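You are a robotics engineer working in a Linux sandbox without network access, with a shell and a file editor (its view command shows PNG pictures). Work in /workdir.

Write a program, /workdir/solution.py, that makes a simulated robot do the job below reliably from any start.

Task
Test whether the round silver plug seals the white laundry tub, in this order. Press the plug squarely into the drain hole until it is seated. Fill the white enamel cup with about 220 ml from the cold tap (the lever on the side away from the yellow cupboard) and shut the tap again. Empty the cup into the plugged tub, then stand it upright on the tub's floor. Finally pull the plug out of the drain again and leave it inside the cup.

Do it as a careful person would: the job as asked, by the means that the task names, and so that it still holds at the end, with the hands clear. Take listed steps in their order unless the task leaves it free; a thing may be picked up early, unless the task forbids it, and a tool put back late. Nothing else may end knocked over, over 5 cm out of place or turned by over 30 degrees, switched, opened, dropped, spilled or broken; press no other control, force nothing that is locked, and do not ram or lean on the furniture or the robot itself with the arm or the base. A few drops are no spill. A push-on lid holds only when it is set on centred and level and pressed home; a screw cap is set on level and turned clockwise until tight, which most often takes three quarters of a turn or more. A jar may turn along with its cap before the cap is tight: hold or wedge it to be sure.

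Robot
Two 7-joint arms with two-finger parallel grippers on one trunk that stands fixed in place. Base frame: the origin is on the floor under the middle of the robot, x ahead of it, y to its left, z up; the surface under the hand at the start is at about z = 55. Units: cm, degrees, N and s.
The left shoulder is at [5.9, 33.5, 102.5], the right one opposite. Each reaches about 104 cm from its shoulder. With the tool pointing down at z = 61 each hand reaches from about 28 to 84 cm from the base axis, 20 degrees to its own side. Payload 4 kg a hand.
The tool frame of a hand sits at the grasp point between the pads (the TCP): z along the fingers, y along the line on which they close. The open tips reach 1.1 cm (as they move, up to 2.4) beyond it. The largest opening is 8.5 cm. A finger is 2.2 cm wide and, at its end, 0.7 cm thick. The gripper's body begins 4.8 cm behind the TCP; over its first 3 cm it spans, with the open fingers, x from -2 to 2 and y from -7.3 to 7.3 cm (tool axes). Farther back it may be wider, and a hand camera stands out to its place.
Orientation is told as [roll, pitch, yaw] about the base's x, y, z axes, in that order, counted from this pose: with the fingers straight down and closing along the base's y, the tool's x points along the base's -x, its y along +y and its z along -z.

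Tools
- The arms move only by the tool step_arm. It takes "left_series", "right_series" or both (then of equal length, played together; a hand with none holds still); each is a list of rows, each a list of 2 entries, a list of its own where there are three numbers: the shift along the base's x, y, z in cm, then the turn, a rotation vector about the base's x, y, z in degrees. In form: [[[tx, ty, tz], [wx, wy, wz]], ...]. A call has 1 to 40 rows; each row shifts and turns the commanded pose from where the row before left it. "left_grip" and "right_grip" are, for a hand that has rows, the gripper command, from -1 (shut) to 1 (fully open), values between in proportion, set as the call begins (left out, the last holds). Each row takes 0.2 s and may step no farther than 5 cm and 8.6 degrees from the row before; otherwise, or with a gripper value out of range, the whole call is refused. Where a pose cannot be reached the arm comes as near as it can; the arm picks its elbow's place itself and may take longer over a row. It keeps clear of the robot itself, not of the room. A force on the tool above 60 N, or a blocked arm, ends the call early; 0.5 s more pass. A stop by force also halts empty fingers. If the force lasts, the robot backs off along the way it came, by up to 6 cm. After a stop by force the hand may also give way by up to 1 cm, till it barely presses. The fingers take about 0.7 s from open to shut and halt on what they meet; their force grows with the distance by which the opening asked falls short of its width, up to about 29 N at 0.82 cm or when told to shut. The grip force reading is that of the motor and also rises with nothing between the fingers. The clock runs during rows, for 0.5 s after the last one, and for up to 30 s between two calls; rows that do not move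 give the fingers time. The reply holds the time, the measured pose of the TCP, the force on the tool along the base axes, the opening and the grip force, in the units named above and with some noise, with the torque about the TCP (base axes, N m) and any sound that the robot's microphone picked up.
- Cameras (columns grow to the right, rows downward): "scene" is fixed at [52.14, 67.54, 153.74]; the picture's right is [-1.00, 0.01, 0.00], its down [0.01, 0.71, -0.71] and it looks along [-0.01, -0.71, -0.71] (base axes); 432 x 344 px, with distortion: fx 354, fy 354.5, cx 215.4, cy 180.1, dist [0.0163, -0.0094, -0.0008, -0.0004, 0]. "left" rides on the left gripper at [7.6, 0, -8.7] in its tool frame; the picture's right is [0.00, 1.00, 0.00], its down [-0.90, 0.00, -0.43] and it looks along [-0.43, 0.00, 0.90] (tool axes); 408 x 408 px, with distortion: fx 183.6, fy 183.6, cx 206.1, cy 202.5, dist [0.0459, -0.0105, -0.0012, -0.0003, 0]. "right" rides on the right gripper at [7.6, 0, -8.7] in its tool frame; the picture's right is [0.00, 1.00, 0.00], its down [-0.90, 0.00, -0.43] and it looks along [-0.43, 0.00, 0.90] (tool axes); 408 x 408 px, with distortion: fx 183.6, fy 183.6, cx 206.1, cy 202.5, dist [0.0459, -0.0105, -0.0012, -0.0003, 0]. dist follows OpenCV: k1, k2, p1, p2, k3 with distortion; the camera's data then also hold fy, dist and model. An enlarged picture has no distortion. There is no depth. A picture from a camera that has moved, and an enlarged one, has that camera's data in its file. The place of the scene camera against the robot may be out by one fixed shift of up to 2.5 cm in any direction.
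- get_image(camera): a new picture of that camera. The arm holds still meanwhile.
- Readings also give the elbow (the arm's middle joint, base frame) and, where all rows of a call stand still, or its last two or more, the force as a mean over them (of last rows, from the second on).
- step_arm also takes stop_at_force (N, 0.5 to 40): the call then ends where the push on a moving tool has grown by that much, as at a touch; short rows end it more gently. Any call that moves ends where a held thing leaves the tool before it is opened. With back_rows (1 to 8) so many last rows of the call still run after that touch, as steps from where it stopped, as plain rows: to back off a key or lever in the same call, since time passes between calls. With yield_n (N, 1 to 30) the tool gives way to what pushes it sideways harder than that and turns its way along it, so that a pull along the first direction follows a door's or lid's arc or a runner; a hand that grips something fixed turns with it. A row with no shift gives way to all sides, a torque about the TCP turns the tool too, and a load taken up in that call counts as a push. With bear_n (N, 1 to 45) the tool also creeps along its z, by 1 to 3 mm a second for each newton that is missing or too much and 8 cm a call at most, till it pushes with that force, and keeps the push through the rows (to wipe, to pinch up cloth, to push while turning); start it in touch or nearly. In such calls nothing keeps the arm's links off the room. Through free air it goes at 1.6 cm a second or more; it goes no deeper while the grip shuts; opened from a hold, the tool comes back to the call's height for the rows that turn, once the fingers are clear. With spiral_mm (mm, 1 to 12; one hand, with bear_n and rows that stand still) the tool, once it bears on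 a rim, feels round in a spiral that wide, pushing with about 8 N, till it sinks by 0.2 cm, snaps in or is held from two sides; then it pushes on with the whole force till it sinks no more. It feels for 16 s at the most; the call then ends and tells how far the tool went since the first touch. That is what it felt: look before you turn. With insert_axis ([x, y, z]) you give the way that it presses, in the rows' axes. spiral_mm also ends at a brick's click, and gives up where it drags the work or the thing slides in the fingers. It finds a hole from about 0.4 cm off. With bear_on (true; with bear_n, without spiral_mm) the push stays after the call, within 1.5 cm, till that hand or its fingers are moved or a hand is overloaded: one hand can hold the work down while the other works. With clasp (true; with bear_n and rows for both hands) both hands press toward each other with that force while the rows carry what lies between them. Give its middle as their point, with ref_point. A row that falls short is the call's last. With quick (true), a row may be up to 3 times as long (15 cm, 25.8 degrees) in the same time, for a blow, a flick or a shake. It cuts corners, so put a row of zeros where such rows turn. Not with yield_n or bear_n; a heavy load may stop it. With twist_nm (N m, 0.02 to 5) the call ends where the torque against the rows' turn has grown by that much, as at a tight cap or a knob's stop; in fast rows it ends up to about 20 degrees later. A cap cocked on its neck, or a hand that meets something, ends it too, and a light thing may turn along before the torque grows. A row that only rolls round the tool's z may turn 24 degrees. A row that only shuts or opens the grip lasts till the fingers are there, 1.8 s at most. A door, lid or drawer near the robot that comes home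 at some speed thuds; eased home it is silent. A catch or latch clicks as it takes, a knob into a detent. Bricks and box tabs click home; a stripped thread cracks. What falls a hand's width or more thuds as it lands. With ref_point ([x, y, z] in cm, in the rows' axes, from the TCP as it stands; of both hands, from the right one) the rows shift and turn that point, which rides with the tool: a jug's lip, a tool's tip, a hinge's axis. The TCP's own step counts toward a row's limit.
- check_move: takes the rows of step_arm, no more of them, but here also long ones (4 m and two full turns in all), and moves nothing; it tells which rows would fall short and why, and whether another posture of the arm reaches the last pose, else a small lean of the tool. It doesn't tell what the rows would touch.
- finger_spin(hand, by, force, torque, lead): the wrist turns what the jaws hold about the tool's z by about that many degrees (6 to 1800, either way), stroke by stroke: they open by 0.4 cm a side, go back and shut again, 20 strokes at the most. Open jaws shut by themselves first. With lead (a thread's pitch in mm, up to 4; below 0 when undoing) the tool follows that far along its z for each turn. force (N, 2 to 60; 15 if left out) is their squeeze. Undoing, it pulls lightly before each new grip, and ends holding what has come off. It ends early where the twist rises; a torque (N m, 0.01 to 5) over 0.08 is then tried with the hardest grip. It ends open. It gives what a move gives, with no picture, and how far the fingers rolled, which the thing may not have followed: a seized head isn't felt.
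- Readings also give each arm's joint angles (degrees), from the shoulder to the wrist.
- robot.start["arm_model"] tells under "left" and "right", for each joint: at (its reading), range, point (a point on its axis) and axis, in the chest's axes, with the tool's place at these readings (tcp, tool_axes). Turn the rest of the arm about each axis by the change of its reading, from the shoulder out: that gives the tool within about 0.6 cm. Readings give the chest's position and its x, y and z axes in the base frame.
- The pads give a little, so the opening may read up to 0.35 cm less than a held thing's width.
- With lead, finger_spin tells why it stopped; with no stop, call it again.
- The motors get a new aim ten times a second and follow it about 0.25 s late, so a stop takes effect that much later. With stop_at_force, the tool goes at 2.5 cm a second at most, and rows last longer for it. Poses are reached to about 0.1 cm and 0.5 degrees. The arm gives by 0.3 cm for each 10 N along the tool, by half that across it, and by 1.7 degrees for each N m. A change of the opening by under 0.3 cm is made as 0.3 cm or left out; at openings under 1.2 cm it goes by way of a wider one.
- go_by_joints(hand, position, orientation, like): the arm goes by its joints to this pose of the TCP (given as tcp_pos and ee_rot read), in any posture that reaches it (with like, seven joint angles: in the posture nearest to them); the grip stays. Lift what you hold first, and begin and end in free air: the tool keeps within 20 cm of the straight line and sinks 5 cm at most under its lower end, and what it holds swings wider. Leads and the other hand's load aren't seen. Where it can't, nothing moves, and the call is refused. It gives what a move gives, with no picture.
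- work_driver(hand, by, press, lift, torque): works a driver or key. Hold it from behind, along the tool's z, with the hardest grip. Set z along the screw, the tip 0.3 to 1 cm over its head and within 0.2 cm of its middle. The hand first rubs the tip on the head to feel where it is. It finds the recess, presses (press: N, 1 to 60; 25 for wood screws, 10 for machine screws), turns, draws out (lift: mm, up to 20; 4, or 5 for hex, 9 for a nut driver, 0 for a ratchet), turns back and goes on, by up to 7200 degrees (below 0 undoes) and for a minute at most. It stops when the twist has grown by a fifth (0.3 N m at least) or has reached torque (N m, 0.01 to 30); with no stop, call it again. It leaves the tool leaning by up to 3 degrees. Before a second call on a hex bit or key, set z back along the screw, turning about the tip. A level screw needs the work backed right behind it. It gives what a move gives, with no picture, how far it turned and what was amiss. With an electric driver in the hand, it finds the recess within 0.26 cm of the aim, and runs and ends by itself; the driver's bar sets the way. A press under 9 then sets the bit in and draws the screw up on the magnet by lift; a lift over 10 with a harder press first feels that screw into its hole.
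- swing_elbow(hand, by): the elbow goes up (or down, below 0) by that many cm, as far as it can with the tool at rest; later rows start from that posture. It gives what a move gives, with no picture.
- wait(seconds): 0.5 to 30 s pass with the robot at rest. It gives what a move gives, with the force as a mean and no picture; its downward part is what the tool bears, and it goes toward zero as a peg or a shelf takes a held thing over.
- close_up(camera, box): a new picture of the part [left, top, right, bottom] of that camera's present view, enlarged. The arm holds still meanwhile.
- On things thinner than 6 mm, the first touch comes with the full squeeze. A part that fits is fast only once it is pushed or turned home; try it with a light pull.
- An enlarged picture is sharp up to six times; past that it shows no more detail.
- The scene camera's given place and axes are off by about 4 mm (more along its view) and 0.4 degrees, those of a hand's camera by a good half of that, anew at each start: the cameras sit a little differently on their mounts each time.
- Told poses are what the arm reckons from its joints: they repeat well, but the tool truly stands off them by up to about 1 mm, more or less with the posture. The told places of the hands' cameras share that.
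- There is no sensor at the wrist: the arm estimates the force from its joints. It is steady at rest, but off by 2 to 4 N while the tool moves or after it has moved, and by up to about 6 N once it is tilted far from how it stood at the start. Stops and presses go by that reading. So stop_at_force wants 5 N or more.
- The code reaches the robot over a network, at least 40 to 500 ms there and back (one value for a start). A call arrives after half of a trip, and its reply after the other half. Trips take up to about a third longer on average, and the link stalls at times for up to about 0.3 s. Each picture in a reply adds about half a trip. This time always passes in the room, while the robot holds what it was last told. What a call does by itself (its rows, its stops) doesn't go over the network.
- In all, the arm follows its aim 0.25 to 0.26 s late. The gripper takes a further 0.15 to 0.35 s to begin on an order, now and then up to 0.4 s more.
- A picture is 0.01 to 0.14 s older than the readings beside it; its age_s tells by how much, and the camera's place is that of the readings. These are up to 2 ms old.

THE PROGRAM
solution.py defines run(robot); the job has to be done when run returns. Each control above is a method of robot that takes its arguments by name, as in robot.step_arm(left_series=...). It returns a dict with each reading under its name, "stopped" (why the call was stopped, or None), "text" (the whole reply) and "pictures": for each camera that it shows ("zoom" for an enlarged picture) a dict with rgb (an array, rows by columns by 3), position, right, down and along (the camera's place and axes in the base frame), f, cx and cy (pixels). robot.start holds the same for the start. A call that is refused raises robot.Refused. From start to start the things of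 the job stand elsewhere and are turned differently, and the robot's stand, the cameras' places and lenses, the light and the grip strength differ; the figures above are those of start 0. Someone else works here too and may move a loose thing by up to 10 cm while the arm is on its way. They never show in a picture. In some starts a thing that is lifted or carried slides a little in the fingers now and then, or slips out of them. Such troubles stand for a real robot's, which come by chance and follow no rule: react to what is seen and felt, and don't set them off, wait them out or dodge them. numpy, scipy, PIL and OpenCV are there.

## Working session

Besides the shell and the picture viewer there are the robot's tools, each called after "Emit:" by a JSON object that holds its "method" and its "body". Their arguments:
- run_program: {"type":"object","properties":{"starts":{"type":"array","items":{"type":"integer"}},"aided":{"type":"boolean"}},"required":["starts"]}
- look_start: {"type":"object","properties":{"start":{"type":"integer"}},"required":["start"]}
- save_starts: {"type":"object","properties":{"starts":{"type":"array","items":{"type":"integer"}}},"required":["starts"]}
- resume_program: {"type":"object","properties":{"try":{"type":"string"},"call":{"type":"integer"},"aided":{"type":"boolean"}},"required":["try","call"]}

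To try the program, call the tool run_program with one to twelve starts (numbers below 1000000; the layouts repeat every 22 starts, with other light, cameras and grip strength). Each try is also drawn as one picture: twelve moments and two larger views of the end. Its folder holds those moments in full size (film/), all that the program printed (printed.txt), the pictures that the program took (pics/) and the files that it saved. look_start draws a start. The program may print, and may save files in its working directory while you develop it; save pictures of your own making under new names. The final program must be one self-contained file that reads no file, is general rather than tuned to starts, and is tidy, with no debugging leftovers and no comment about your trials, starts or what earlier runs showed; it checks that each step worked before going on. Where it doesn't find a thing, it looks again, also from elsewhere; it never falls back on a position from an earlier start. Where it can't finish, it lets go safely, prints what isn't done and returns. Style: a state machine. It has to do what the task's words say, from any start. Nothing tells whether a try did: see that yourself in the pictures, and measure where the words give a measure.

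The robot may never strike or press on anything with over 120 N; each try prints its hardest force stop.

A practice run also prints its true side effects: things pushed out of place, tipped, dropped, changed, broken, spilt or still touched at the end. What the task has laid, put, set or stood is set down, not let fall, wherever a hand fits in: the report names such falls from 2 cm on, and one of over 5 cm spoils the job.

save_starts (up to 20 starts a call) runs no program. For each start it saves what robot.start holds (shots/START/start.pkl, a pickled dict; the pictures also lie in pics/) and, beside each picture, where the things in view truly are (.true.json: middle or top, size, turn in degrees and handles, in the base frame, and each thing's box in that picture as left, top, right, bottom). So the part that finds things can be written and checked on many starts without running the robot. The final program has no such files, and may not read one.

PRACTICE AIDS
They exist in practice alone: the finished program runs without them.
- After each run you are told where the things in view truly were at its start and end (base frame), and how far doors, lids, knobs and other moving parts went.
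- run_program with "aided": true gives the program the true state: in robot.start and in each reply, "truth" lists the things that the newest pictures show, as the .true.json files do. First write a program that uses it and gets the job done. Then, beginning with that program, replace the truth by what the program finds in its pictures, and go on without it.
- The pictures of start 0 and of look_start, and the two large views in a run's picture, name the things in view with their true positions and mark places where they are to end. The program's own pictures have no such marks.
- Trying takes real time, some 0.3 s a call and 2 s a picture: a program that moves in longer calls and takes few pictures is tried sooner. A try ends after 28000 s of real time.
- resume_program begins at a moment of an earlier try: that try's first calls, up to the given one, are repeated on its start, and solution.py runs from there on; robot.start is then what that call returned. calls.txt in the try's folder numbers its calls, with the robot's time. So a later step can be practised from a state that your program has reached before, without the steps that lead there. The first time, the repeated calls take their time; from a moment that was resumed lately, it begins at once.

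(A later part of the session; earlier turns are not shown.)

```bash
cd /workdir && cat src/c_moves.py
```

```text
# ---------------------------------------------------------------- the movements of the job

WAYS = 12000            # options drawn for each movement
PLUG_OPENING, CUP_OPENING, LEVER_OPENING = 3.8, 3.0, 4.0
LEVER_ANGLE = 7.2       # opens the tap to a thin, straight stream


def level(vectors):
    return vectors * [1, 1, 0]


def scatter(rng, low, high):
    return rng.uniform(low, high, (WAYS,) + np.shape(low))


def at_height(poses, z):
    out = np.array(poses, float)
    out[..., 2] = z
    return out


def path_length(keys):
    return sum(np.linalg.norm((b - a)[:, :3], axis=1) for a, b in zip(keys, keys[1:]))


def view_options(rng, target, room, distance, slant, spread):
    """Poses from which a hand's camera sees `spread` cm round the target, clear of its own fingers."""
    distance, slant = scatter(rng, *distance), scatter(rng, *slant)
    line = attitude(pose(target, scatter(rng, -180, 180), slant, scatter(rng, -180, 180)))
    axes, camera = line @ turn([0, 7, 0]), target - line[..., 2] * distance[:, None]
    heading, lean, roll = Rotation.from_matrix(axes).as_euler("ZYZ", degrees=True).T
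    part = np.linspace(0.1, 0.75, 12)[:, None]
    sight = balls(camera[:, None] + (target - camera)[:, None] * part, spread * part)
    blocked = room.gap(sight, headroom=100).min(1) < 0.5
    return Options([pose(camera - axes @ CAMERA, heading, 180 - lean, roll)], np.where(blocked, np.inf, 0), 1.5)


def knob_grasps(rng, foot, leans, depth):
    heading, lean, roll = scatter(rng, -180, 180), scatter(rng, *leans), rng.choice([0, 180], WAYS)
    return backed(pose(foot + KNOB_Z * UP, heading, lean, roll), depth)


def view_slant(poses):
    """How far from straight down a hand's camera looks at what lies ahead of the fingers."""
    return np.abs(poses[:, 4] + 22 * np.cos(np.radians(poses[:, 5])))


def plug_options(rng, foot, goal, leans):
    """Keys: look, grasp, lifted, drawn out, two on the way, over the goal, set down, look."""
    grasp = knob_grasps(rng, foot, leans, 1.6)
    lifted = shifted(grasp, scatter(rng, 0.5, 1.0)[:, None] * UP)
    down = shifted(grasp, goal - foot)
    down[:, 3] += rng.normal(0, 50, WAYS).clip(-110, 110)
    over = shifted(down, 5 * UP)
    rise, drawn = rng.choice([0.3, 2, 10], WAYS)[:, None], scatter(rng, 0, 7)[:, None]
    out = shifted(lifted, rise * UP - bearing(grasp[:, 3]) * drawn * (foot[2] > RIM))
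    high, low = (0.7 * grasp + 0.3 * down), (0.2 * grasp + 0.8 * down)
    if foot[2] > down[0, 2] + 10:
        high[:, :3] = np.c_[scatter(rng, [0, -17], [12, 17]), out[:, 2]]
        low[:, :3] = high[:, :3] * [0.5, 0.8, 0] + scatter(rng, FLOOR + 12, FLOOR + 20)[:, None] * UP
    else:
        high, low = out, at_height(over, np.maximum(out[:, 2], over[:, 2]))
    keys = [backed(grasp, 11), grasp, lifted, out, high, low, over, down, backed(down, 11)]
    cost = (grasp[:, 4] / 35) ** 2 + (view_slant(grasp) / 60) ** 2 + path_length(keys) / 40 + (rise[:, 0] < 1)
    return Options(keys, cost + np.abs(down[:, 3] - grasp[:, 3]) / 120, PLUG_OPENING, plug_shape(foot), 1, 7)


def press_options(rng, foot):
    """Keys: over the knob, and on it with the shut finger tips."""
    lean = scatter(rng, 0, 10) * (scatter(rng, 0, 1) < 0.5)
    on = backed(pose(foot + PLUG_HEIGHT * UP, scatter(rng, -180, 180), lean, rng.choice([0, 180], WAYS)), pad_reach(0))
    return Options([shifted(on, 10 * UP), on], lean / 3, 0.0)


def stow_options(rng, foot, cup_foot):
    """Keys: look, grasp, lifted, over the cup."""
    grasp = knob_grasps(rng, foot, (0, 4), 1.9)
    lifted = shifted(grasp, (CUP_HEIGHT + 1.5) * UP)
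    over = shifted(lifted, level(cup_foot - foot))
    over[:, 3] += rng.normal(0, 20, WAYS)
    cost = grasp[:, 4] / 4 + np.abs(over[:, 3] - grasp[:, 3]) / 120
    return Options([backed(grasp, 11), grasp, lifted, over], cost, PLUG_OPENING, plug_shape(foot), 1, 3)


def wall_grasps(rng, foot, handle, leans):
    """Grasps astride the cup's wall, the side of the cup that each takes, and what each costs.
    The part of the pads that is under the rim is centred where the wall runs along them."""
    side, lean = scatter(rng, -180, 180), scatter(rng, *leans)
    heading = side + rng.choice([-90, 90], WAYS)
    slope = np.radians(lean)
    depth = 3.1 - 1.5 * np.sin(slope)
    ahead = 0.5 * depth * np.tan(slope)
    tips = foot + (WALL_R - 0.2 - 0.4 * np.sin(slope))[:, None] * bearing(side) + ahead[:, None] * bearing(heading)
    grasp = backed(pose(tips + (CUP_HEIGHT - depth)[:, None] * UP, heading, lean, rng.choice([0, 180], WAYS)), pad_reach(1))
    apart = np.abs(wrapped(side - handle))
    return grasp, side, np.where(apart < 55 + lean / 3, np.inf, crowding(apart, 130) * 4 + (view_slant(grasp) / 60) ** 2)


def moved_round(grasp, foot, goal, angle):
    """The grasp on a thing that has been taken from `foot` to `goal` and turned by `angle`."""
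    out = grasp.copy()
    out[:, :3] = goal + Rotation.from_rotvec(np.radians(angle)[:, None] * UP).apply(grasp[:, :3] - foot)
    out[:, 3] += angle
    return out


def above(grasp):
    return shifted(backed(grasp, 4), 6 * UP)


def landing(foot, grasp, down):
    """Where a thing that is grasped at `foot` stands when the hand is at `down`."""
    return down[:3] + turn((down[3] - grasp[3]) * UP) @ (foot - grasp[:3])


def standing_room(rng, shoulder):
    """Places for the cup beside the drain, and a cost for those that upright fingers hardly reach."""
    places = DRAIN + scatter(rng, 11.5, 16)[:, None] * bearing(scatter(rng, 50, 310))
    return places, 10 * crowding(70 - np.linalg.norm(level(places - shoulder), axis=1), 10)


def carry_options(rng, foot, handle, goal, dislike=0):
    """Keys: look, over the wall, grasp, lifted, on the way, over the goal, set down, clear, look."""
    grasp, side, cost = wall_grasps(rng, foot, handle, (0, 30))
    angle = rng.normal(0, 60, WAYS).clip(-150, 150)
    down = moved_round(grasp, foot, goal, angle)
    lift = scatter(rng, 3.5, 5)[:, None] * UP
    way = shifted((grasp + down) / 2, lift + level(rng.normal(0, 5, (WAYS, 3))))
    keys = [above(grasp), shifted(grasp, 4.5 * UP), grasp, shifted(grasp, lift), way,
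            shifted(down, lift), down, shifted(down, 4.5 * UP), above(down)]
    cost += (grasp[:, 4] / 25) ** 2 + path_length(keys) / 30 + np.abs(angle) / 150 + dislike
    return Options(keys, cost + handle_cost(goal, handle + angle), CUP_OPENING, cup_shape(foot, handle), 2, 6)


def handle_cost(foot, handle):
    """The cost of a handle that points toward the drain."""
    toward_drain = np.degrees(np.arctan2(-foot[..., 1], -foot[..., 0]))
    return 6 * crowding(np.abs(wrapped(handle - toward_drain)), 110)


def pour_options(rng, foot, handle, goal, dislike):
    """Keys: look, over the wall, grasp, lifted, ready, tipped, ready, over the goal, set down, clear, look.
    The cup is taken with leaning fingers, so that half a roll of the hand tips it past level."""
    grasp, side, cost = wall_grasps(rng, foot, handle, (36, 44))
    angle = rng.normal(0, 35, WAYS)
    place = scatter(rng, [-14, -16, FLOOR + 2], [12, 16, FLOOR + 25])
    ready = moved_round(grasp, foot, place, angle)
    tipped = ready.copy()
    tipped[:, 4] = 115 - grasp[:, 4]
    tipped[:, 5] += 180 * np.sign(np.sin(np.radians(side - grasp[:, 3])))
    turned = angle + rng.normal(0, 25, WAYS)
    down = moved_round(grasp, foot, goal, turned)
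    lift = 4.5 * UP
    keys = [above(grasp), shifted(grasp, lift), grasp, shifted(grasp, lift), ready, tipped, ready,
            shifted(down, lift), down, shifted(down, lift), above(down)]
    cost += (place[:, 2] - FLOOR) / 8 + path_length(keys) / 60 + handle_cost(goal, handle + turned) / 2 + dislike
    return Options(keys, cost, CUP_OPENING, cup_shape(foot, handle), 2, 8)


def lever_options(rng):
    """Keys: look, and grasp on the cold lever from the front."""
    heading, lean = scatter(rng, -12, 32), scatter(rng, 55, 92)
    grasp = backed(pose(COLD_LEVER, heading, lean, rng.choice([0, 180], WAYS)), scatter(rng, 0.6, 1.2)[:, None])
    return Options([backed(grasp, 8), grasp], (heading / 25) ** 2 + ((lean - 80) / 30) ** 2, LEVER_OPENING)
```

```bash
cd /workdir && cat src/d_see.py
```

```text
# ---------------------------------------------------------------- seeing

def dashes(corners, spacing):
    """An outline: short dashes (n, 2, 3) along the line through these corners."""
    corners = np.asarray(corners, float)
    length = np.r_[0, np.cumsum(np.linalg.norm(np.diff(corners, axis=0), axis=1))]
    at = np.arange(spacing / 2, length[-1], spacing)[:, None] + [0, 0.01]
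    return np.stack([np.interp(at, length, corners[:, axis]) for axis in range(3)], -1)


def hoop(radius, height, count=30):
    """The outline of a level circle."""
    return radius * bearing(np.arange(count)[:, None] * 360.0 / count + [0, 0.5]) + height * UP


def oblong(front, back, half, height, spacing):
    corners = (back, -half), (back, half), (front, half), (front, -half), (back, -half)
    return dashes([(x, y, height) for x, y in corners], spacing)


class Round:
    """A round thing: its circles as (radius, height), and the least score at which it counts as seen."""

    def __init__(self, name, circles, least, navy=False):
        self.name, self.least, self.navy = name, least, navy
        self.outline = np.array([hoop(*circle) for circle in circles])
        self.radius, self.height = np.max(circles, 0)

    def score(self, picture, feet, axes, cm, near):
        """How well it shows at each of these places. A navy bead lies between its first two circles."""
        outlines = np.einsum("nij,cmkj->ncmki", axes, self.outline) + feet[:, None, None, None]
        circles = picture.match(outlines, cm, near).mean(2)
        if self.navy:
            return (circles.mean(1) + picture.navy(outlines[:, :2, :, 0].mean(1), cm, near).mean(1)) / 2
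        return (2 * circles.mean(1) + circles.min(1)) / 3


FLANGE = Round("drain", [(FLANGE_R, 0.0)], 0.3)
PLUG = Round("plug", [(PLUG_R, 0.3), (2.72, 0.62), (0.95, 2.3)], 0.24)
BEAD = [(BEAD_R - 0.18, CUP_HEIGHT - 0.15), (BEAD_R + 0.09, CUP_HEIGHT - 0.05)]
CUP = Round("cup", BEAD, 0.35, navy=True)
HELD_CUP = Round("cup", BEAD + [(3.7, CUP_BOTTOM), (4.0, 0.2)], 0.25, navy=True)
HANDLE_LINE = dashes([(4.7, 0, 7.2), (5.5, 0, 7.25), (6.4, 0, 6.8), (7.05, 0, 6.0), (7.1, 0, 5.1)], 0.15)[:, 0]
TUB_OUTLINE = np.vstack([oblong(-27.7, 32.0, 28.0, DECK, 6), oblong(-26.8, 20.2, 27.1, DECK, 6),
                         oblong(-25.2, 18.7, 25.7, FLOOR, 12), hoop(FLANGE_R, FLOOR, 12)])


class Picture:
    """A picture with its camera placed in a frame."""

    def __init__(self, data, frame):
        self.data, self.rgb = data, data["rgb"].astype(np.float32)
        self.position = frame.from_base(np.array(data["position"], float))
        self.axes = np.array([data["right"], data["down"], data["along"]], float) @ frame.axes
        self.light = cv2.GaussianBlur(np.sqrt(self.rgb.mean(2) + 5), (0, 0), 0.9)
        self.edges, self.smeared = self.thin_edges(), {}

    def thin_edges(self):
        """The edges, without those of soft shadows, as complex numbers of twice their angle."""
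        gx, gy = (np.int16(100 * cv2.Sobel(self.light, cv2.CV_32F, *order)) for order in ((1, 0), (0, 1)))
        slope = np.hypot(gx, gy)
        grain = np.median(slope) + 8
        thin = cv2.Canny(gx, gy, 2 * grain, 3.5 * grain, L2gradient=True) > 0
        sharp = slope > 1.25 * np.minimum(cv2.GaussianBlur(slope, (0, 0), 2.5), 12 * grain)
        return (thin & sharp) * np.exp(2j * np.arctan2(gy, gx))

    def pixels(self, points):
        seen = (points - self.position) @ self.axes.T
        depth = np.maximum(seen[..., 2], 1e-3)
        x, y = np.clip(seen[..., 0] / depth, -1.8, 1.8), np.clip(seen[..., 1] / depth, -1.8, 1.8)
        if "dist" in self.data:
            k1, k2, p1, p2, k3 = self.data["dist"]
            square = x * x + y * y
            scale = 1 + square * (k1 + square * (k2 + square * k3))
            x, y = (x * scale + 2 * p1 * x * y + p2 * (square + 2 * x * x),
                    y * scale + p1 * (square + 2 * y * y) + 2 * p2 * x * y)
        return np.stack([self.data["f"] * x + self.data["cx"], self.data.get("fy", self.data["f"]) * y + self.data["cy"]], -1)

    def sample(self, image, points):
        """Values of a one-channel image of this picture where these points show."""
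        pixels = self.pixels(points)
        return ndimage.map_coordinates(image, [pixels[..., 1], pixels[..., 0]], order=1)

    def size(self, cm, near):
        """The size in pixels, at least about one, of a length at the point `near`."""
        return max(0.8, round(4 * cm * self.data["f"] / np.linalg.norm(near - self.position)) / 4)

    def match(self, outlines, cm, near):
        """For each dash of these outlines: up to 1 where an edge runs along it, within about `cm`."""
        blur = self.size(cm, near)
        if ("edges", blur) not in self.smeared:
            field = ndimage.gaussian_filter(self.edges, blur) * blur * 2.5
            self.smeared["edges", blur] = field / np.maximum(np.abs(field), 1)
        pixels = self.pixels(outlines)
        way = (pixels[..., 1, :] - pixels[..., 0, :]) @ [1, 1j]
        found = ndimage.map_coordinates(self.smeared["edges", blur], [pixels[..., 0, 1], pixels[..., 0, 0]], order=1)
        return -(found * way.conj() / (way + 1e-12)).real

    def navy(self, points, cm, near):
        """For each point: about 1 where it lies within `cm` of a thin navy line."""
        blur = self.size(cm, near)
        if ("navy", blur) not in self.smeared:
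            green, blue = (cv2.GaussianBlur(self.rgb[..., k], (0, 0), 0.7) + 15 for k in (1, 2))
            tint = np.log(blue / green)
            line = np.clip((tint - np.median(tint) - 0.02) / 0.08, 0, 1)
            self.smeared["navy", blur] = cv2.GaussianBlur(line, (0, 0), blur) * np.hypot(1, 2.5 * blur / self.size(0.3, near))
        return np.minimum(self.sample(self.smeared["navy", blur], points), 1.5)


def search(score, middle, reach, step, finest, count):
    """The values round `middle` at which `score(values, cm)` peaks, with their scores, the best
    first: a grid with this step for each value, then finer and finer grids round its peaks."""
    def grid(reach, step):
        ticks = [np.arange(-round(r / s), round(r / s) + 1) * s for r, s in zip(reach, step)]
        return np.stack(np.meshgrid(*ticks, indexing="ij"), -1)

    step = np.array(step, float)
    values = middle + grid(reach, step)
    flat = values.reshape(-1, len(step))
    scores = [score(part, max(0.6 * step[0], finest)) for part in np.array_split(flat, len(flat) // 2000 + 1)]
    scores = np.concatenate(scores).reshape(values.shape[:-1])
    peaks = np.flatnonzero(scores >= ndimage.maximum_filter(scores, 3))
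    found = []
    for best in flat[peaks[np.argsort(-scores.flat[peaks])[:count]]]:
        for size in 0.6 ** np.arange(1, 3 + np.log(finest / step[0]) / np.log(0.6)):
            tried = best + grid(step * size, step * size).reshape(-1, len(step))
            best = tried[score(tried, max(0.6 * size * step[0], finest)).argmax()]
        found.append((best, score(best[None], finest)[0]))
    return sorted(found, key=lambda pair: -pair[1])


def spun(points, angles):
    """Points (m, k, 3) turned about z by each of these angles."""
    return np.einsum("nij,mkj->nmki", turn(angles[:, None] * UP), points)


def tub_in(pictures, middle, reach, step):
    """The tub's x, y and angle in the pictures' frame, and its score."""
    def score(values, cm):
        outlines = spun(TUB_OUTLINE, values[:, 2]) + level(values)[:, None, None]
        return sum(picture.match(outlines, cm, level(middle) + DECK * UP).mean(1) for picture in pictures)

    return search(score, middle, reach, (step, step, 2 * step), 0.25, 12)[0]


def standing(picture, thing, guess, reach):
    """Places within `reach` (x, y) of the guess where an upright thing may stand, with their scores."""
    def score(values, cm):
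        return thing.score(picture, np.insert(values, 2, guess[2], 1), np.eye(3)[None], cm, guess)

    step = 0.2 if max(reach) < 4 else 0.4
    return [(np.append(place, guess[2]), quality) for place, quality in search(score, guess[:2], reach, (step, step), 0.04, 8)]


def spot(picture, thing, guess, reach=2.5):
    """The foot of an upright thing near the guess, or None."""
    foot, quality = standing(picture, thing, guess, (reach, reach))[0]
    return foot if quality > thing.least else None


def held_in(picture, thing, foot, axes, tcp, tool):
    """The foot, the axes and the score of a held thing. It is expected at `foot` with `axes`,
    but may have slid along the pads and turned between them."""
    pads = tcp + 1.5 * tool[:, 2]

    def place(values):
        turned = turn(values[:, 3:] * tool[:, 1])
        return pads + values[:, :3] @ tool.T + turned @ (foot - pads), turned @ axes

    def score(values, cm):
        return thing.score(picture, *place(values), cm, pads) - np.linalg.norm(values / [60, 60, 60, 700], axis=1)

    best, quality = search(score, np.zeros(4), (1.8, 0.3, 1.8, 40), (0.3, 0.3, 0.3, 5), 0.05, 6)[0]
    return (*(part[0] for part in place(best[None])), quality)


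def handle_in(picture, foot):
    """Which way the handle of the upright cup points, and by how much that beats any other way.
    The handle is a strip that differs from what lies beside it on both sides."""
    angles = np.arange(0.0, 360.0, 1.5)
    across = np.outer([-1.15, -0.85, -0.45, -0.15, 0.15, 0.45, 0.85, 1.15], [0, 1, 0])
    points = spun(HANDLE_LINE[:, None] + across, angles) + foot
    steps = np.abs(np.diff(picture.sample(picture.light, points), axis=-1))
    sides = np.tanh((steps[..., [1, 5]] - steps[..., [0, 6]] - steps[..., [2, 4]]) / 0.25 + 0.2)
    rays = points[..., [0, 7], :] - picture.position
    at_rim = picture.position + rays * (foot[2] + CUP_HEIGHT - picture.position[2]) / rays[..., 2:]
    shown = np.linalg.norm(level(at_rim - foot), axis=-1) > BEAD_R + 0.3
    sides = (np.maximum(sides, 0) * shown).sum(1) / (shown.sum(1) + 4)
    scores = sides.min(1) + 0.3 * sides.max(1)
    best = angles[scores.argmax()]
    return best, scores.max() - scores[np.abs(wrapped(angles - best)) > 25].max()


def water_volume(picture, foot):
    """The ml in the upright cup, from the height of the water's blue-green edge on the far inner wall."""
    far = np.degrees(np.arctan2(*(foot - picture.position)[1::-1]))
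    heights = np.arange(-0.3, CUP_HEIGHT - CUP_BOTTOM - 0.5, 0.05)
    wall = foot + BORE_R * bearing(far + np.arange(-50, 51, 2.0)) + (CUP_BOTTOM + heights)[:, None, None] * UP
    red, green, blue = np.moveaxis(picture.rgb + 3, -1, 0)
    tint = np.median(picture.sample(np.log((green + blue) / (2 * red)), wall), 1)
    step = np.convolve(tint, np.r_[-np.ones(6), 0, np.ones(6)] / 6, "valid")
    if step.max() < 0.03:
        return 0.0
    return max(0.0, np.pi * BORE_R ** 2 * heights[6 + step.argmax()])
```

```bash
cd /workdir && cat src/e_job.py
```

```text
# ---------------------------------------------------------------- the job

GUARD = 10              # N at which a hand stops on its way in to a thing
ATTEMPTS = 7            # setbacks that one state may have
# Where things may stand: the middle, the reach in x and y, and the distance, slant and spread of a view.
FLOOR_AREA = np.array([-3.0, 0.0, FLOOR]), (19, 22), ((48, 60), (0, 14), 12)
DECK_AREAS = [(np.array([26.0, y, DECK]), (6, 14), ((28, 42), (10, 35), 10)) for y in (14, -14)]
STEPS = [("plug the drain", ("find_tub", "survey", "place_plug", "press_plug")),
         ("fill the cup", ("place_cup", "fill_cup")),
         ("empty the cup and stand it up", ("empty_cup",)),
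         ("leave the plug in the cup", ("stow_plug",)),
         ("draw the hands back", ("clear_hands",))]


def apart(a, b):
    return float(np.linalg.norm(level(a - b)))


def around(foot, radius, height, axes=np.eye(3)):
    return foot + np.vstack([ring(radius, 12), ring(radius, 12) + height * UP]) @ axes.T


def tilt(axes):
    return float(np.degrees(np.arccos(np.clip(axes[2, 2], -1, 1))))


class Hold:
    """A thing in a hand: its foot and axes in the tool's frame, and the key poses since the grasp."""

    def __init__(self, hand, thing, opening, grasp):
        self.hand, self.thing, self.opening, self.trail = hand, thing, opening, [grasp]
        self.foot, self.axes = np.zeros(3), np.eye(3)

    def note(self, body, foot, axes):
        tool = body.axes(self.hand)
        self.foot, self.axes = (foot - body.tcp(self.hand)) @ tool, tool.T @ axes

    def place(self, body):
        tool = body.axes(self.hand)
        return body.tcp(self.hand) + tool @ self.foot, tool @ self.axes


class Job:
    """The state machine: each state is a method that does one step, checks it and names the next."""

    def __init__(self, robot):
        self.body = Body(robot)
        self.rng = self.body.rng
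        self.overview = robot.start["pictures"]
        self.plug = self.cup = None     # where their feet stand, while that is known
        self.handle = 0.0               # which way the cup's handle points
        self.plug_height = DECK         # how high the plug was last
        self.hold = None
        self.reaching = None            # a hand whose fingers are among the things

    # ---- looking

    def plug_balls(self):
        return [] if self.plug is None else [plug_shape(self.plug), balls([self.plug + 1.7 * UP], 1.2)]

    def cup_balls(self):
        return [] if self.cup is None else [cup_shape(self.cup, self.handle)]

    def things(self):
        return self.plug_balls() + self.cup_balls()

    def take_view(self, target, distance, slant, spread):
        options = view_options(self.rng, target, Room(self.body.frame), distance, slant, spread)
        return self.body.engage(options, self.things())[0]

    def close_look(self, hand, thing, guess):
        return self.body.picture(hand, around(guess, thing.radius + 3.5, thing.height))

    def see(self, hand, thing, guess):
        return spot(self.close_look(hand, thing, guess), thing, guess)

    def seek(self, thing, area):
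        """Looks over an area from a new place, then closely at what is most like the thing."""
        middle, reach, view = area
        hand = self.take_view(middle, *view)
        corners = middle + [(x * (reach[0] + 5), y * (reach[1] + 5), z) for x in (-1, 1) for y in (-1, 1) for z in (0, thing.height)]
        guesses = []
        for guess, _ in standing(self.body.picture(hand, corners), thing, middle, reach):
            if len(guesses) < 3 and all(apart(guess, earlier) > 2.5 for earlier in guesses):
                guesses.append(guess)
                picture = self.close_look(hand, thing, guess)
                foot = spot(picture, thing, guess)
                if foot is not None:
                    return foot, picture
        return None, None

    def find_cup(self):
        for _ in range(4):
            foot, picture = self.seek(CUP, FLOOR_AREA)
            if foot is not None:
                self.cup, (self.handle, margin) = foot, handle_in(picture, foot)
                if margin > 0.2:
                    return
        if self.cup is None:
            raise Setback("no upright cup is to be seen")

    def find_plug(self):
        areas = DECK_AREAS + [FLOOR_AREA] if self.plug_height > RIM else [FLOOR_AREA] + DECK_AREAS
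        for area in areas[:1] + areas:
            self.plug = self.seek(PLUG, area)[0]
            if self.plug is not None:
                return
        raise Setback("no upright plug is to be seen")

    def locate(self):
        if self.cup is None:
            self.find_cup()
        if self.plug is None:
            self.find_plug()
        self.plug_height = self.plug[2]

    def plug_aim(self, hand):
        """Looks at the plug on the way in; gives the shift from where it was believed to be."""
        believed, self.plug = self.plug, self.see(hand, PLUG, self.plug)
        if self.plug is None or apart(self.plug, believed) > 1.3:
            raise Setback("the plug is not where it was")
        return self.plug - believed

    def cup_aim(self, hand):
        believed, self.cup = self.cup, self.see(hand, CUP, self.cup)
        if self.cup is None or apart(self.cup, believed) > 1.3:
            self.cup = None
            raise Setback("the cup is not where it was")
        return self.cup - believed

    def see_held(self):
        """Finds how the held thing sits in the fingers now; gives the picture."""
        body, hold = self.body, self.hold
        foot, axes = hold.place(body)
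        picture = body.picture(hold.hand, around(foot - 2 * axes[:, 2], hold.thing.radius + 2.5, hold.thing.height + 2, axes))
        foot, axes, quality = held_in(picture, hold.thing, foot, axes, body.tcp(hold.hand), body.axes(hold.hand))
        if quality > 0.7 * hold.thing.least:
            hold.note(body, foot, axes)
        return picture

    # ---- handling

    def take(self, hand, keys, thing, foot, widths):
        """Goes in through these keys, the last being the grasp, and shuts the fingers on the thing."""
        body = self.body
        self.reaching, opening = hand, body.width(hand)
        body.follow(hand, keys, cm=0.5, stop_at_force=GUARD)
        body.grip(hand, 0)
        if not widths[0] < body.width(hand) < widths[1]:
            body.grip(hand, opening)
            raise Setback(f"the fingers missed the {thing.name}")
        self.hold = Hold(hand, thing, opening, keys[-1])
        self.hold.note(body, foot, np.eye(3))

    def take_plug(self, hand, grasp):
        foot, self.plug = self.plug, None
        self.take(hand, [backed(grasp, 5), grasp], PLUG, foot, (1.6, 2.4))

    def take_cup(self, hand, keys):
        foot, self.cup = self.cup, None
        self.take(hand, keys, HELD_CUP, foot, (0.45, 1.5))
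        self.see_held()
        seen, axes = self.hold.place(self.body)
        if apart(seen, foot) > 1.5 or tilt(axes) > 15:
            raise Setback("the cup sits badly in the fingers")

    def carry(self, keys, **pace):
        hold = self.hold
        for key in np.atleast_2d(keys):
            self.body.follow(hold.hand, [hold.trail[-1], key], **pace)
            hold.trail.append(key)

    def centre_over(self, goal):
        """Shifts the held thing level till it hangs over the goal; gives the gap under it."""
        foot, axes = self.hold.place(self.body)
        self.carry(shifted(self.hold.trail[-1], level(goal - foot)), cm=1.0)
        return foot[2] - self.hold.thing.radius * np.sin(np.radians(tilt(axes))) - goal[2]

    def lower(self, depth):
        """Lowers the held thing till it touches, by `depth` at most; gives how far it went."""
        body, hand = self.body, self.hold.hand
        top = body.tcp(hand)[2]
        body.nudge(hand, -depth * UP, cm=0.3, stop_at_force=6)
        return top - body.tcp(hand)[2]

    def let_go(self, opening=None):
        hold, self.hold = self.hold, None
        self.body.grip(hold.hand, opening or hold.opening)

    def set_down(self, goal, keys):
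        """Stands the held thing on the goal, lets go and leaves through these keys, the first being
        where the hand was expected to be. Gives where the thing is seen then, or None."""
        hand, thing = self.hold.hand, self.hold.thing
        gap = self.centre_over(goal)
        if self.lower(gap + 1.5) < gap - 1.5:
            raise Setback(f"something is in the way under the {thing.name}")
        self.let_go()
        self.body.nudge(hand, 0.4 * UP)
        self.body.follow(hand, shifted(keys, self.body.tcp(hand) - keys[0, :3]), cm=1.2)
        self.reaching = None
        return self.see(hand, PLUG if thing is PLUG else CUP, goal)

    def move_plug(self, goals, leans):
        body = self.body
        hand, keys = body.engage(plug_options(self.rng, self.plug, goals, leans), self.cup_balls(), self.plug_balls())
        goal = landing(self.plug, keys[1], keys[7])
        keys[1:4, :3] += self.plug_aim(hand)
        self.take_plug(hand, keys[1])
        self.carry(keys[2:4], cm=0.7)
        self.carry(keys[4:7])
        self.plug_height = goal[2]
        picture = self.see_held()
        drain = spot(picture, FLANGE, DRAIN, 0.6) if apart(goal, DRAIN) < 0.5 else None
        self.plug = self.set_down(goal if drain is None else drain, keys[7:])

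    def move_cup(self, goals, dislike=0):
        options = carry_options(self.rng, self.cup, self.handle, goals, dislike)
        hand, keys = self.body.engage(options, self.plug_balls(), self.cup_balls())
        goal = landing(self.cup, keys[2], keys[6])
        keys[1:4, :3] += self.cup_aim(hand)
        self.take_cup(hand, keys[1:3])
        self.carry(keys[3:6], cm=1.2)
        self.see_held()
        self.handle += keys[6, 3] - keys[2, 3]
        self.cup = self.set_down(goal, keys[6:])

    def standing_room(self):
        shoulders = [arm.points[1] for arm in self.body.arms.values()]
        return standing_room(self.rng, min(shoulders, key=lambda shoulder: apart(shoulder, DRAIN)))

    def plug_offset(self, hand):
        """How far the plug lies off the middle of the drain, both seen in one picture."""
        picture = self.close_look(hand, FLANGE, DRAIN)
        self.plug, drain = spot(picture, PLUG, DRAIN), spot(picture, FLANGE, DRAIN, 1.0)
        return np.inf if self.plug is None else apart(self.plug, DRAIN if drain is None else drain)

    # ---- the tap

    def swing_lever(self, hand, angle):
        """Turns the gripped lever about its pivot, toward the front where the angle is positive."""
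        count = int(abs(angle) / 2.5) + 1
        rotvec = np.array([0, -angle / count, 0])
        path = [turn(rotvec * k) @ (self.body.tcp(hand) - LEVER_PIVOT) for k in range(count + 1)]
        self.body.step(hand, np.diff(path, axis=0), np.tile(rotvec, (count, 1)))

    def grip_lever(self, hand):
        """Shuts the fingers on the lever and moves over till it lies midway between them."""
        body = self.body
        body.grip(hand, 0)
        for _ in range(3):
            push = body.force(hand) @ body.axes(hand)[:, 1]
            if abs(push) < 8:
                break
            body.nudge(hand, body.axes(hand)[:, 1] * (0.015 * push + np.sign(push) * max(body.width(hand) - 1.5, 0) / 2))
        if not 1.0 < body.width(hand) < 2.0:
            raise Setback("the fingers missed the cold lever")

    def gauge(self, watcher):
        """The ml in the cup, which has to stand under the spout."""
        picture = self.body.picture(watcher, around(self.cup, 6.0, CUP_HEIGHT))
        self.cup = spot(picture, CUP, self.cup, 1.5)
        if self.cup is None or apart(self.cup, FILL_SPOT) > 1.7:
            self.cup = None
            raise Setback("the cup is not under the spout", "place_cup")
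        return water_volume(picture, self.cup)

    def draw_water(self, hand, watcher, volume):
        """Runs a thin stream till the cup is nearly full enough, and shuts the tap."""
        body = self.body
        opened, since, pause, rate = LEVER_ANGLE, body.clock(), 7.0 if volume < 100 else 2.0, 3.0
        try:
            self.swing_lever(hand, opened)
            while volume + 2.2 * rate < WANTED_ML:
                body.wait(pause)
                before, volume = volume, self.gauge(watcher)
                span, since = body.clock() - since, body.clock()
                rate += ((volume - before) / span - rate) * min(span / 6, 1)
                change = 0.7 if rate < 1.5 else -0.7 if rate > 5.5 else 0
                if opened + change > 13:
                    raise Setback("no water arrives in the cup")
                if change:
                    opened += change
                    self.swing_lever(hand, change)
                pause = np.clip((WANTED_ML - volume) / max(rate, 3) * 0.6 - 1.5, 0.5, 8)
        finally:
            self.swing_lever(hand, -opened)
            body.bear(hand, [1, 0, 0], 16)

    def settled_volume(self, hand, watcher):
        """The ml in the cup once its level stands still."""
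        for _ in range(3):
            volume = self.gauge(watcher)
            self.body.wait(4)
            if self.gauge(watcher) < volume + 4:
                return volume
            self.body.bear(hand, [1, 0, 0], 22)
        raise Setback("the tap keeps running")

    # ---- the states

    def find_tub(self):
        body = self.body
        pictures = [Picture(data, Frame()) for data in self.overview.values()]
        place, quality = tub_in(pictures, np.array([58.0, 0.0, 0.0]), (33, 60, 120), 3)
        if quality > 0.4:
            body.set_frame(Frame(*place))
            return "survey"
        body.set_frame(Frame())
        for hand, side in zip(HANDS, (1, -1)):
            body.step(hand, np.tile([-0.2, -0.1 * side, 0.2], (10, 1)), np.tile([0, 0, -3 * side], (10, 1)), stop_at_force=GUARD)
        self.overview = {camera: body.call("get_image", camera=camera)["pictures"][camera] for camera in ("scene", *HANDS)}
        raise Setback("the tub is not to be seen")

    def survey(self):
        """Fixes the tub's frame by a look from above."""
        body = self.body
        hand = self.take_view(FLOOR_AREA[0], *FLOOR_AREA[2])
        pictures = [body.picture(hand, points) for points in (TUB_OUTLINE[:, 0], around(FLOOR_AREA[0], 32, 0))]
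        pictures += [Picture(self.overview[camera], body.frame) for camera in HANDS]
        place, quality = tub_in(pictures, np.zeros(3), (2.5, 2.5, 5), 0.5)
        drain = self.see(hand, FLANGE, level(place) + FLOOR * UP)
        if quality < 0.5:
            raise Setback("the tub does not look as expected")
        origin = body.frame.to_base(place if drain is None else drain)
        body.set_frame(Frame(origin[0], origin[1], body.frame.angle + place[2]))
        return "place_plug"

    def place_plug(self):
        self.locate()
        if apart(self.plug, DRAIN) < 0.8:
            return "press_plug"
        if apart(self.cup, DRAIN) < 8.9 or apart(self.cup + 6 * bearing(self.handle), DRAIN) < 6.2:
            self.move_cup(*self.standing_room())
            return "place_plug"
        try:
            self.move_plug(DRAIN, (0, 52))
        except NoWay:
            if self.plug[2] > RIM:
                self.move_plug(scatter(self.rng, [25, 14, DECK], [27, 20, DECK]) * [1, np.sign(self.plug[1]), 1], (30, 85))
            else:
                self.move_cup(*self.standing_room())
        return "place_plug"

    def press_plug(self):
        body = self.body
        self.locate()
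        hand, keys = body.engage(press_options(self.rng, self.plug), self.cup_balls(), self.plug_balls())
        believed = self.plug
        if self.plug_offset(hand) > 0.5:
            if self.plug is not None and apart(self.plug, DRAIN) < 0.8:
                self.move_plug(DRAIN, (0, 30))
            return "place_plug"
        keys[1, :3] += self.plug - believed
        self.reaching, self.plug = hand, None
        body.follow(hand, shifted(keys[1], 1.2 * UP), cm=0.5, stop_at_force=GUARD)
        touched = body.nudge(hand, -2.2 * UP, cm=0.3, stop_at_force=6)
        if not touched or abs(body.tcp(hand)[2] - keys[1, 2]) > 0.6:
            raise Setback("the knob of the plug was not felt at its height", "place_plug")
        pressed = body.bear(hand, -UP, 35, yield_n=5)
        body.nudge(hand, 3 * UP)
        body.follow(hand, keys[0])
        self.reaching = None
        if self.plug_offset(hand) > 0.6 or pressed < 28:
            raise Setback("the plug is not seated", "place_plug")
        return "place_cup"

    def place_cup(self):
        self.locate()
        if apart(self.cup, FILL_SPOT) < 1.0:
            return "fill_cup"
        self.move_cup(FILL_SPOT)
        return "place_cup"

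    def fill_cup(self):
        body = self.body
        self.locate()
        if apart(self.cup, FILL_SPOT) > 1.7:
            return "place_cup"
        hand, keys = body.engage(lever_options(self.rng), self.things(), water=True)
        arm = body.arms[hand]
        gripping = arm.reach(body.posture(hand)[None], keys[1, :3], attitude(keys[1]), 10)[0]
        needed = np.vstack([arm.body(posture, LEVER_OPENING) for posture in (body.posture(hand), gripping)])
        options = view_options(self.rng, self.cup + CUP_HEIGHT * UP, Room(body.frame, [needed]), (22, 45), (30, 44), 4.5)
        watcher = body.engage(options, self.things(), busy=(hand, needed), water=True)[0]
        volume = self.gauge(watcher)
        try:
            body.follow(hand, keys[1], cm=0.5, stop_at_force=GUARD)
            self.grip_lever(hand)
            while volume < WANTED_ML - 15:
                self.draw_water(hand, watcher, volume)
                volume = self.settled_volume(hand, watcher)
        finally:
            body.grip(hand, LEVER_OPENING)
            body.follow(hand, keys[0], cm=1.0)
        print(f"The cup holds about {volume:.0f} ml.")
        return "empty_cup"

    def empty_cup(self):
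        body = self.body
        self.locate()
        options = pour_options(self.rng, self.cup, self.handle, *self.standing_room())
        hand, keys = body.engage(options, self.plug_balls(), self.cup_balls())
        goal = landing(self.cup, keys[2], keys[8])
        keys[1:4, :3] += self.cup_aim(hand)
        self.take_cup(hand, keys[1:3])
        self.carry(keys[3:5], cm=1.0, degrees=4.0)
        self.carry(keys[5], degrees=3.0)
        body.wait(2)
        self.see_held()
        tipped = tilt(self.hold.place(body)[1])
        self.carry(keys[6:8])
        self.see_held()
        self.handle += keys[8, 3] - keys[2, 3]
        self.cup = self.set_down(goal, keys[8:])
        if tipped < 96:
            raise Setback("the cup was not tipped far enough to run empty")
        return "stow_plug"

    def stow_plug(self):
        body = self.body
        self.locate()
        if apart(self.plug, self.cup) < 1.2:
            return "clear_hands"
        try:
            hand, keys = body.engage(stow_options(self.rng, self.plug, self.cup), self.cup_balls(), self.plug_balls())
        except NoWay:
            self.move_cup(*self.standing_room())
            return "stow_plug"
        keys[1:3, :3] += self.plug_aim(hand)
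        self.take_plug(hand, keys[1])
        self.carry(keys[2:4], cm=1.2)
        self.cup = spot(self.see_held(), CUP, self.cup)
        if self.cup is None:
            raise Setback("the cup is not where it was")
        gap = self.centre_over(self.cup + CUP_BOTTOM * UP)
        if self.lower(gap + 0.5) < gap - 3.5:
            raise Setback("the plug does not go down into the cup")
        self.let_go(3.0)
        body.nudge(hand, 12 * UP)
        self.reaching = None
        picture = self.close_look(hand, CUP, self.cup)
        self.cup = spot(picture, CUP, self.cup)
        self.plug = None if self.cup is None else spot(picture, PLUG, self.cup + 0.35 * UP, 0.8)
        return "stow_plug"

    def clear_hands(self):
        for hand in HANDS:
            self.body.park(hand, self.things())
        return "done"

    def recover(self):
        """Puts back what a hand still holds, and takes that hand out from among the things."""
        body, hold = self.body, self.hold
        try:
            if hold and body.width(hold.hand) > 0.4 and len(hold.trail) > 1:
                body.follow(hold.hand, hold.trail[:0:-1], cm=1.2)
                self.lower(hold.trail[1][2] - hold.trail[0][2] + 1)
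        finally:
            if hold:
                self.let_go()
            hand, self.reaching = self.reaching, None
            if hand:
                body.withdraw(hand)


def run(robot):
    job, state, visits, setbacks = Job(robot), "find_tub", Counter(), Counter()
    while state != "done" and setbacks[state] < ATTEMPTS and visits[state] < 3 * ATTEMPTS:
        visits[state] += 1
        try:
            state = getattr(job, state)()
        except Setback as setback:
            print(f"Setback in {state}: {setback}.")
            setbacks[state] += 1
            state = setback.state or state
            with suppress(Setback):
                job.recover()
    if state == "done":
        print("Done: the plug lies in the cup, which stands upright in the tub.")
        return
    if state != "find_tub":
        with suppress(Setback):
            job.clear_hands()
    first = next(number for number, (_, states) in enumerate(STEPS) if state in states)
    print("Not done: " + "; ".join(step for step, _ in STEPS[first:]) + ".")
```

```bash
cd /workdir && cat dev.py && cat ds.py && cat build.py && cat pl.py && cat t5.py && cat vk.py && ls runs | tail -30
```

```text
import sys,pickle,time; sys.path.insert(0,'/workdir')
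import numpy as np, re
import sol
from sol import *
np.set_printoptions(precision=2,suppress=True,linewidth=200)
N=[0]; TRUTH={}; BODY=[None]; LOG=open('log.txt','w')
def log(*a): print(*a,file=LOG,flush=True)
def note(reply):
    for t in reply.get('truth',[]): TRUTH[t['name']]=dict(t,n=N[0])
_call=Body.call
def call(self,control,**a):
    BODY[0]=self
    if not N[0]: note(self.robot.start)
    r=_call(self,control,**a); N[0]+=1; note(r)
    if control not in('close_up','get_image'):
        e=[l for l in r['text'].split('\n') if not re.match(r'(left|right)_[a-z_ ]+: |chest|clock|(left|right) joints allow|.* times; it has',l)]
        h=a.get('hand') or ('left' if 'left_series' in a else 'right' if 'right_series' in a else None)
        if h and control=='step_arm': log('   #%d t%.0f %s'%(N[0],r['clock'],h[0]),self.tcp(h),'F',self.force(h).round(1),'w',self.width(h),{k:v for k,v in a.items() if 'series' not in k and 'grip' not in k and 'axis' not in k} or '',(r['stopped'] or '')[:90],[x[:150] for x in e if x!=r['stopped']] or '')
        elif e or r['stopped']: log('   #%d'%N[0],control,r['stopped'],e)
    return r
Body.call=call
_engage=Body.engage
def engage(self,options,*a,**k):
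    t=time.process_time()
    try: hand,keys=_engage(self,options,*a,**k)
    except NoWay: log('  NOWAY',sys._getframe(1).f_code.co_name); raise
    log('  engage',sys._getframe(1).f_code.co_name,hand,'#%d cpu %.1f'%(N[0],time.process_time()-t),'key',keys[min(1,len(keys)-1)],'q',self.posture(hand).round()); return hand,keys
Body.engage=engage
def true(name):
    fr=BODY[0].frame; key={'plug':'plug','cup':'mixing cup','drain':'laundry tub plug hole'}[name]; t=TRUTH.get(key)
    if not t: return None
    if name=='drain': return fr.from_base(np.array(t['top'])),0,0,t['n']
    p=fr.from_base(np.array(t['centre'])); hd=t['yaw']-fr.angle
    if t['tilt']<8:
        if name=='cup': p=p-1.6*bearing(hd)
        p[2]=t['foot_top_z'][0]
    return p,hd,t['tilt'],t['n']
def keep(kind,pic,**k):
    b=BODY[0]
    pickle.dump(dict(kind=kind,data=pic.data,frame=(b.frame.origin[0],b.frame.origin[1],b.frame.angle),truth=dict(TRUTH),n=N[0],**k),open('%03d_%s.pkl'%(N[0],kind),'wb'))
_standing=sol.standing
def standing(picture,thing,guess,reach):
    r=_standing(picture,thing,guess,reach); t=true(thing.name); wide=max(reach)>4
    keep(('seek' if wide else 'spot')+thing.name,picture,guess=guess,reach=reach)
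    log('  %s %s #%d'%('SEEK' if wide else 'spot',thing.name,N[0]),r[0][0],'q %.2f'%r[0][1],'OK' if r[0][1]>thing.least else 'no',*(('err',r[0][0]-t[0],'tilt',t[2],'' if t[3]==N[0] else 'old') if t else ()))
    return r
sol.standing=standing
_held=sol.held_in
def held_in(picture,thing,foot,axes,tcp,tool):
    f,a,q=_held(picture,thing,foot,axes,tcp,tool); t=true(thing.name)
    keep('held'+thing.name,picture,foot=foot,axes=axes,tcp=tcp,tool=tool)
    log('  held %s #%d'%(thing.name,N[0]),f,'slid',f-foot,'tilt %.0f (was %.0f) q %.2f'%(tilt(a),tilt(axes),q),*(('err',f-t[0],'true tilt',t[2]) if t else ()))
    return f,a,q
sol.held_in=held_in
_handle=sol.handle_in
def handle_in(picture,foot):
    h,m=_handle(picture,foot); t=true('cup'); keep('handle',picture,foot=foot)
    log('  handle %.0f margin %.2f'%(h,m),'err %.0f'%wrapped(h-t[1]) if t else ''); return h,m
sol.handle_in=handle_in
_water=sol.water_volume
def water_volume(picture,foot):
    v=_water(picture,foot); log('  water %.0f t %.1f'%(v,BODY[0].clock()),'taps',[TRUTH[k]['now'] for k in('cold tap','hot tap','tap spout') if k in TRUTH]); return v
sol.water_volume=water_volume
_tub=sol.tub_in
def tub_in(pictures,*a):
    r=_tub(pictures,*a); log('  tub',r[0],'%.2f'%r[1]); return r
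sol.tub_in=tub_in
_set=Body.set_frame
def set_frame(self,frame):
    _set(self,frame); BODY[0]=self
    if not N[0]: note(self.robot.start)
    h=TRUTH.get('laundry tub plug hole')
    if h and frame.origin.any(): log('  frame err',frame.from_base(np.array(h['top']))[:2],'%.2f'%wrapped(frame.angle-h['yaw']-90))
Body.set_frame=set_frame
def wrap(name):
    f=getattr(Job,name)
    def g(self,*a):
        log('STATE',name,'t%.0f #%d'%(self.body.clock(),N[0]))
        try: return f(self,*a)
        except Setback as e: log('SETBACK',name,e,'#%d'%N[0]); raise
    setattr(Job,name,g)
for _,states in STEPS:
    for n in states: wrap(n)
wrap('recover')
import glob,pickle,numpy as np,cv2
from sol import *
np.set_printoptions(precision=2,suppress=True,linewidth=200)
def load(f):
    d=pickle.load(open(f,'rb')); d['fr']=Frame(*d['frame']); d['pic']=Picture(d['data'],d['fr']); d['f']='/'.join(f.split('/')[-2:])[:-4]
    T=d['truth']; fr=d['fr']
    if 'plug' in T:
        t=T['plug']; p=fr.from_base(np.array(t['centre'])); d['plugc']=p.copy(); p[2]=t['foot_top_z'][0]; d['plug']=p
    if 'mixing cup' in T:
        t=T['mixing cup']; hd=t['yaw']-fr.angle; p=fr.from_base(np.array(t['centre']))-1.6*bearing(hd); p[2]=t['foot_top_z'][0]; d['cup']=p; d['handle']=hd
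    return d
def samples(*kinds,pat='0*'):
    for k in kinds:
        for f in sorted(glob.glob(f'/workdir/runs/{pat}/*_{k}.pkl')): yield load(f)
from mont import mont
def draw(p,outs,k=1.0,name=''):
    im=cv2.resize(np.ascontiguousarray(p.data['rgb'][:,:,::-1]),None,fx=k,fy=k,interpolation=cv2.INTER_CUBIC)
    for o,col in outs:
        pts=o[:,0] if o.ndim==3 else o
        for x,y in (p.pixels(pts)+0.5)*k-0.5: cv2.circle(im,(int(round(x)),int(round(y))),1,col,-1)
    cv2.putText(im,name,(3,14),0,0.45,(0,255,0),1); return im
import glob
src=''.join(open(f).read() for f in sorted(glob.glob('/workdir/src/[a-z]_*.py')))
open('/workdir/sol.py','w').write(src)
import sys
from ds import *
for r in sys.argv[1:]:
  last=None
  for f in sorted(glob.glob(f'runs/{r}/*.pkl')):
    d=pickle.load(open(f,'rb')); T=d['truth']; fr=Frame(*d['frame']); o=[]
    for k in('plug','mixing cup'):
        if k in T: o.append('%s %s yaw %d tilt %d'%(k[-4:],fr.from_base(np.array(T[k]['centre'])).round(1),T[k]['yaw'],T[k]['tilt']))
    if o!=last: print(f[-22:],*o,[T[k]['n'] for k in('plug','mixing cup') if k in T])
    last=o
import sys,time
from sol import *
from tr import start
class Fake:
    class Refused(Exception): pass
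def mk(s):
    d,T=start(s); r=Fake(); r.start=d; b=Body(r)
    h=T['laundry tub plug hole']; b.set_frame(Frame(h['top'][0],h['top'][1],h['yaw']+90))
    plug=b.frame.from_base(np.array(T['plug']['centre'])); plug[2]=DECK
    c=T['mixing cup']; hd=c['yaw']-b.frame.angle; cup=b.frame.from_base(np.array(c['centre']))-1.6*bearing(hd); cup[2]=FLOOR
    return b,plug,cup,hd
def test(b,name,opt,things,water=False):
    out=[]; t=time.time()
    for hand in HANDS:
        room=Room(b.frame,[*things,b.arms[other(hand)].body(b.rest_posture(other(hand)),4.)],water)
        c=screen(b.arms[hand],room,opt)
        w=best_ways(b.arms[hand],room,opt,b.rest_posture(hand),b.rng)
        k=opt.keys[w[0][1],min(1,opt.keys.shape[1]-1)] if w else None
        out.append('%s n=%d '%(hand[0],np.isfinite(c).sum())+('%.1f %s q%s'%(w[0][0],k[3:].round().astype(int).tolist(),w[0][2].round().astype(int).tolist()) if w else '--'))
    print('  %-6s %.1fs'%(name,time.time()-t),' | '.join(out),flush=True)
if __name__=='__main__':
  for s in map(int,sys.argv[1:]):
    b,plug,cup,hd=mk(s); print(s,plug.round(1),cup.round(1),hd,[b.rest_posture(h).round() for h in HANDS])
    test(b,'plug',plug_options(b.rng,plug,DRAIN),[cup_shape(cup,hd)])
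    test(b,'press',press_options(b.rng,DRAIN),[cup_shape(cup,hd)])
    test(b,'carry',carry_options(b.rng,cup,hd,FILL_SPOT),[plug_shape(DRAIN)])
    test(b,'lever',lever_options(b.rng),[],True)
    test(b,'pour',pour_options(b.rng,FILL_SPOT,30),[plug_shape(DRAIN)])
    test(b,'stow',stow_options(b.rng,DRAIN,DRAIN+[-12,0,0]),[cup_shape(DRAIN+[-12,0,0],90)])
import sys,pickle,cv2,numpy as np
from mont import mont
cols=int(sys.argv[1]); size=int(sys.argv[2]); ims=[]
for f in sys.argv[3:]:
    d=pickle.load(open(f,'rb')); im=np.ascontiguousarray(d['data']['rgb'][:,:,::-1])
    k=size/max(im.shape[:2]); im=cv2.resize(im,None,fx=k,fy=k,interpolation=cv2.INTER_CUBIC if k>1 else cv2.INTER_AREA)
    cv2.putText(im,'/'.join(f.split('/')[-2:])[-32:-4],(3,14),0,0.45,(0,255,0),1); ims.append(im)
cv2.imwrite('/workdir/v/o.png',mont(ims,cols))
005_start3
006_start3
007_start3
008_start3
009_start3
010_start3
011_start3
012_start13
013_start3
014_start3
015_start3
016_start18
017_start1
018_start3
019_start10
019_start16
019_start21
019_start6
020_start0
020_start10
020_start13
020_start16
020_start2
020_start20
020_start21
020_start4
020_start5
020_start7
020_start8
020_start9
```

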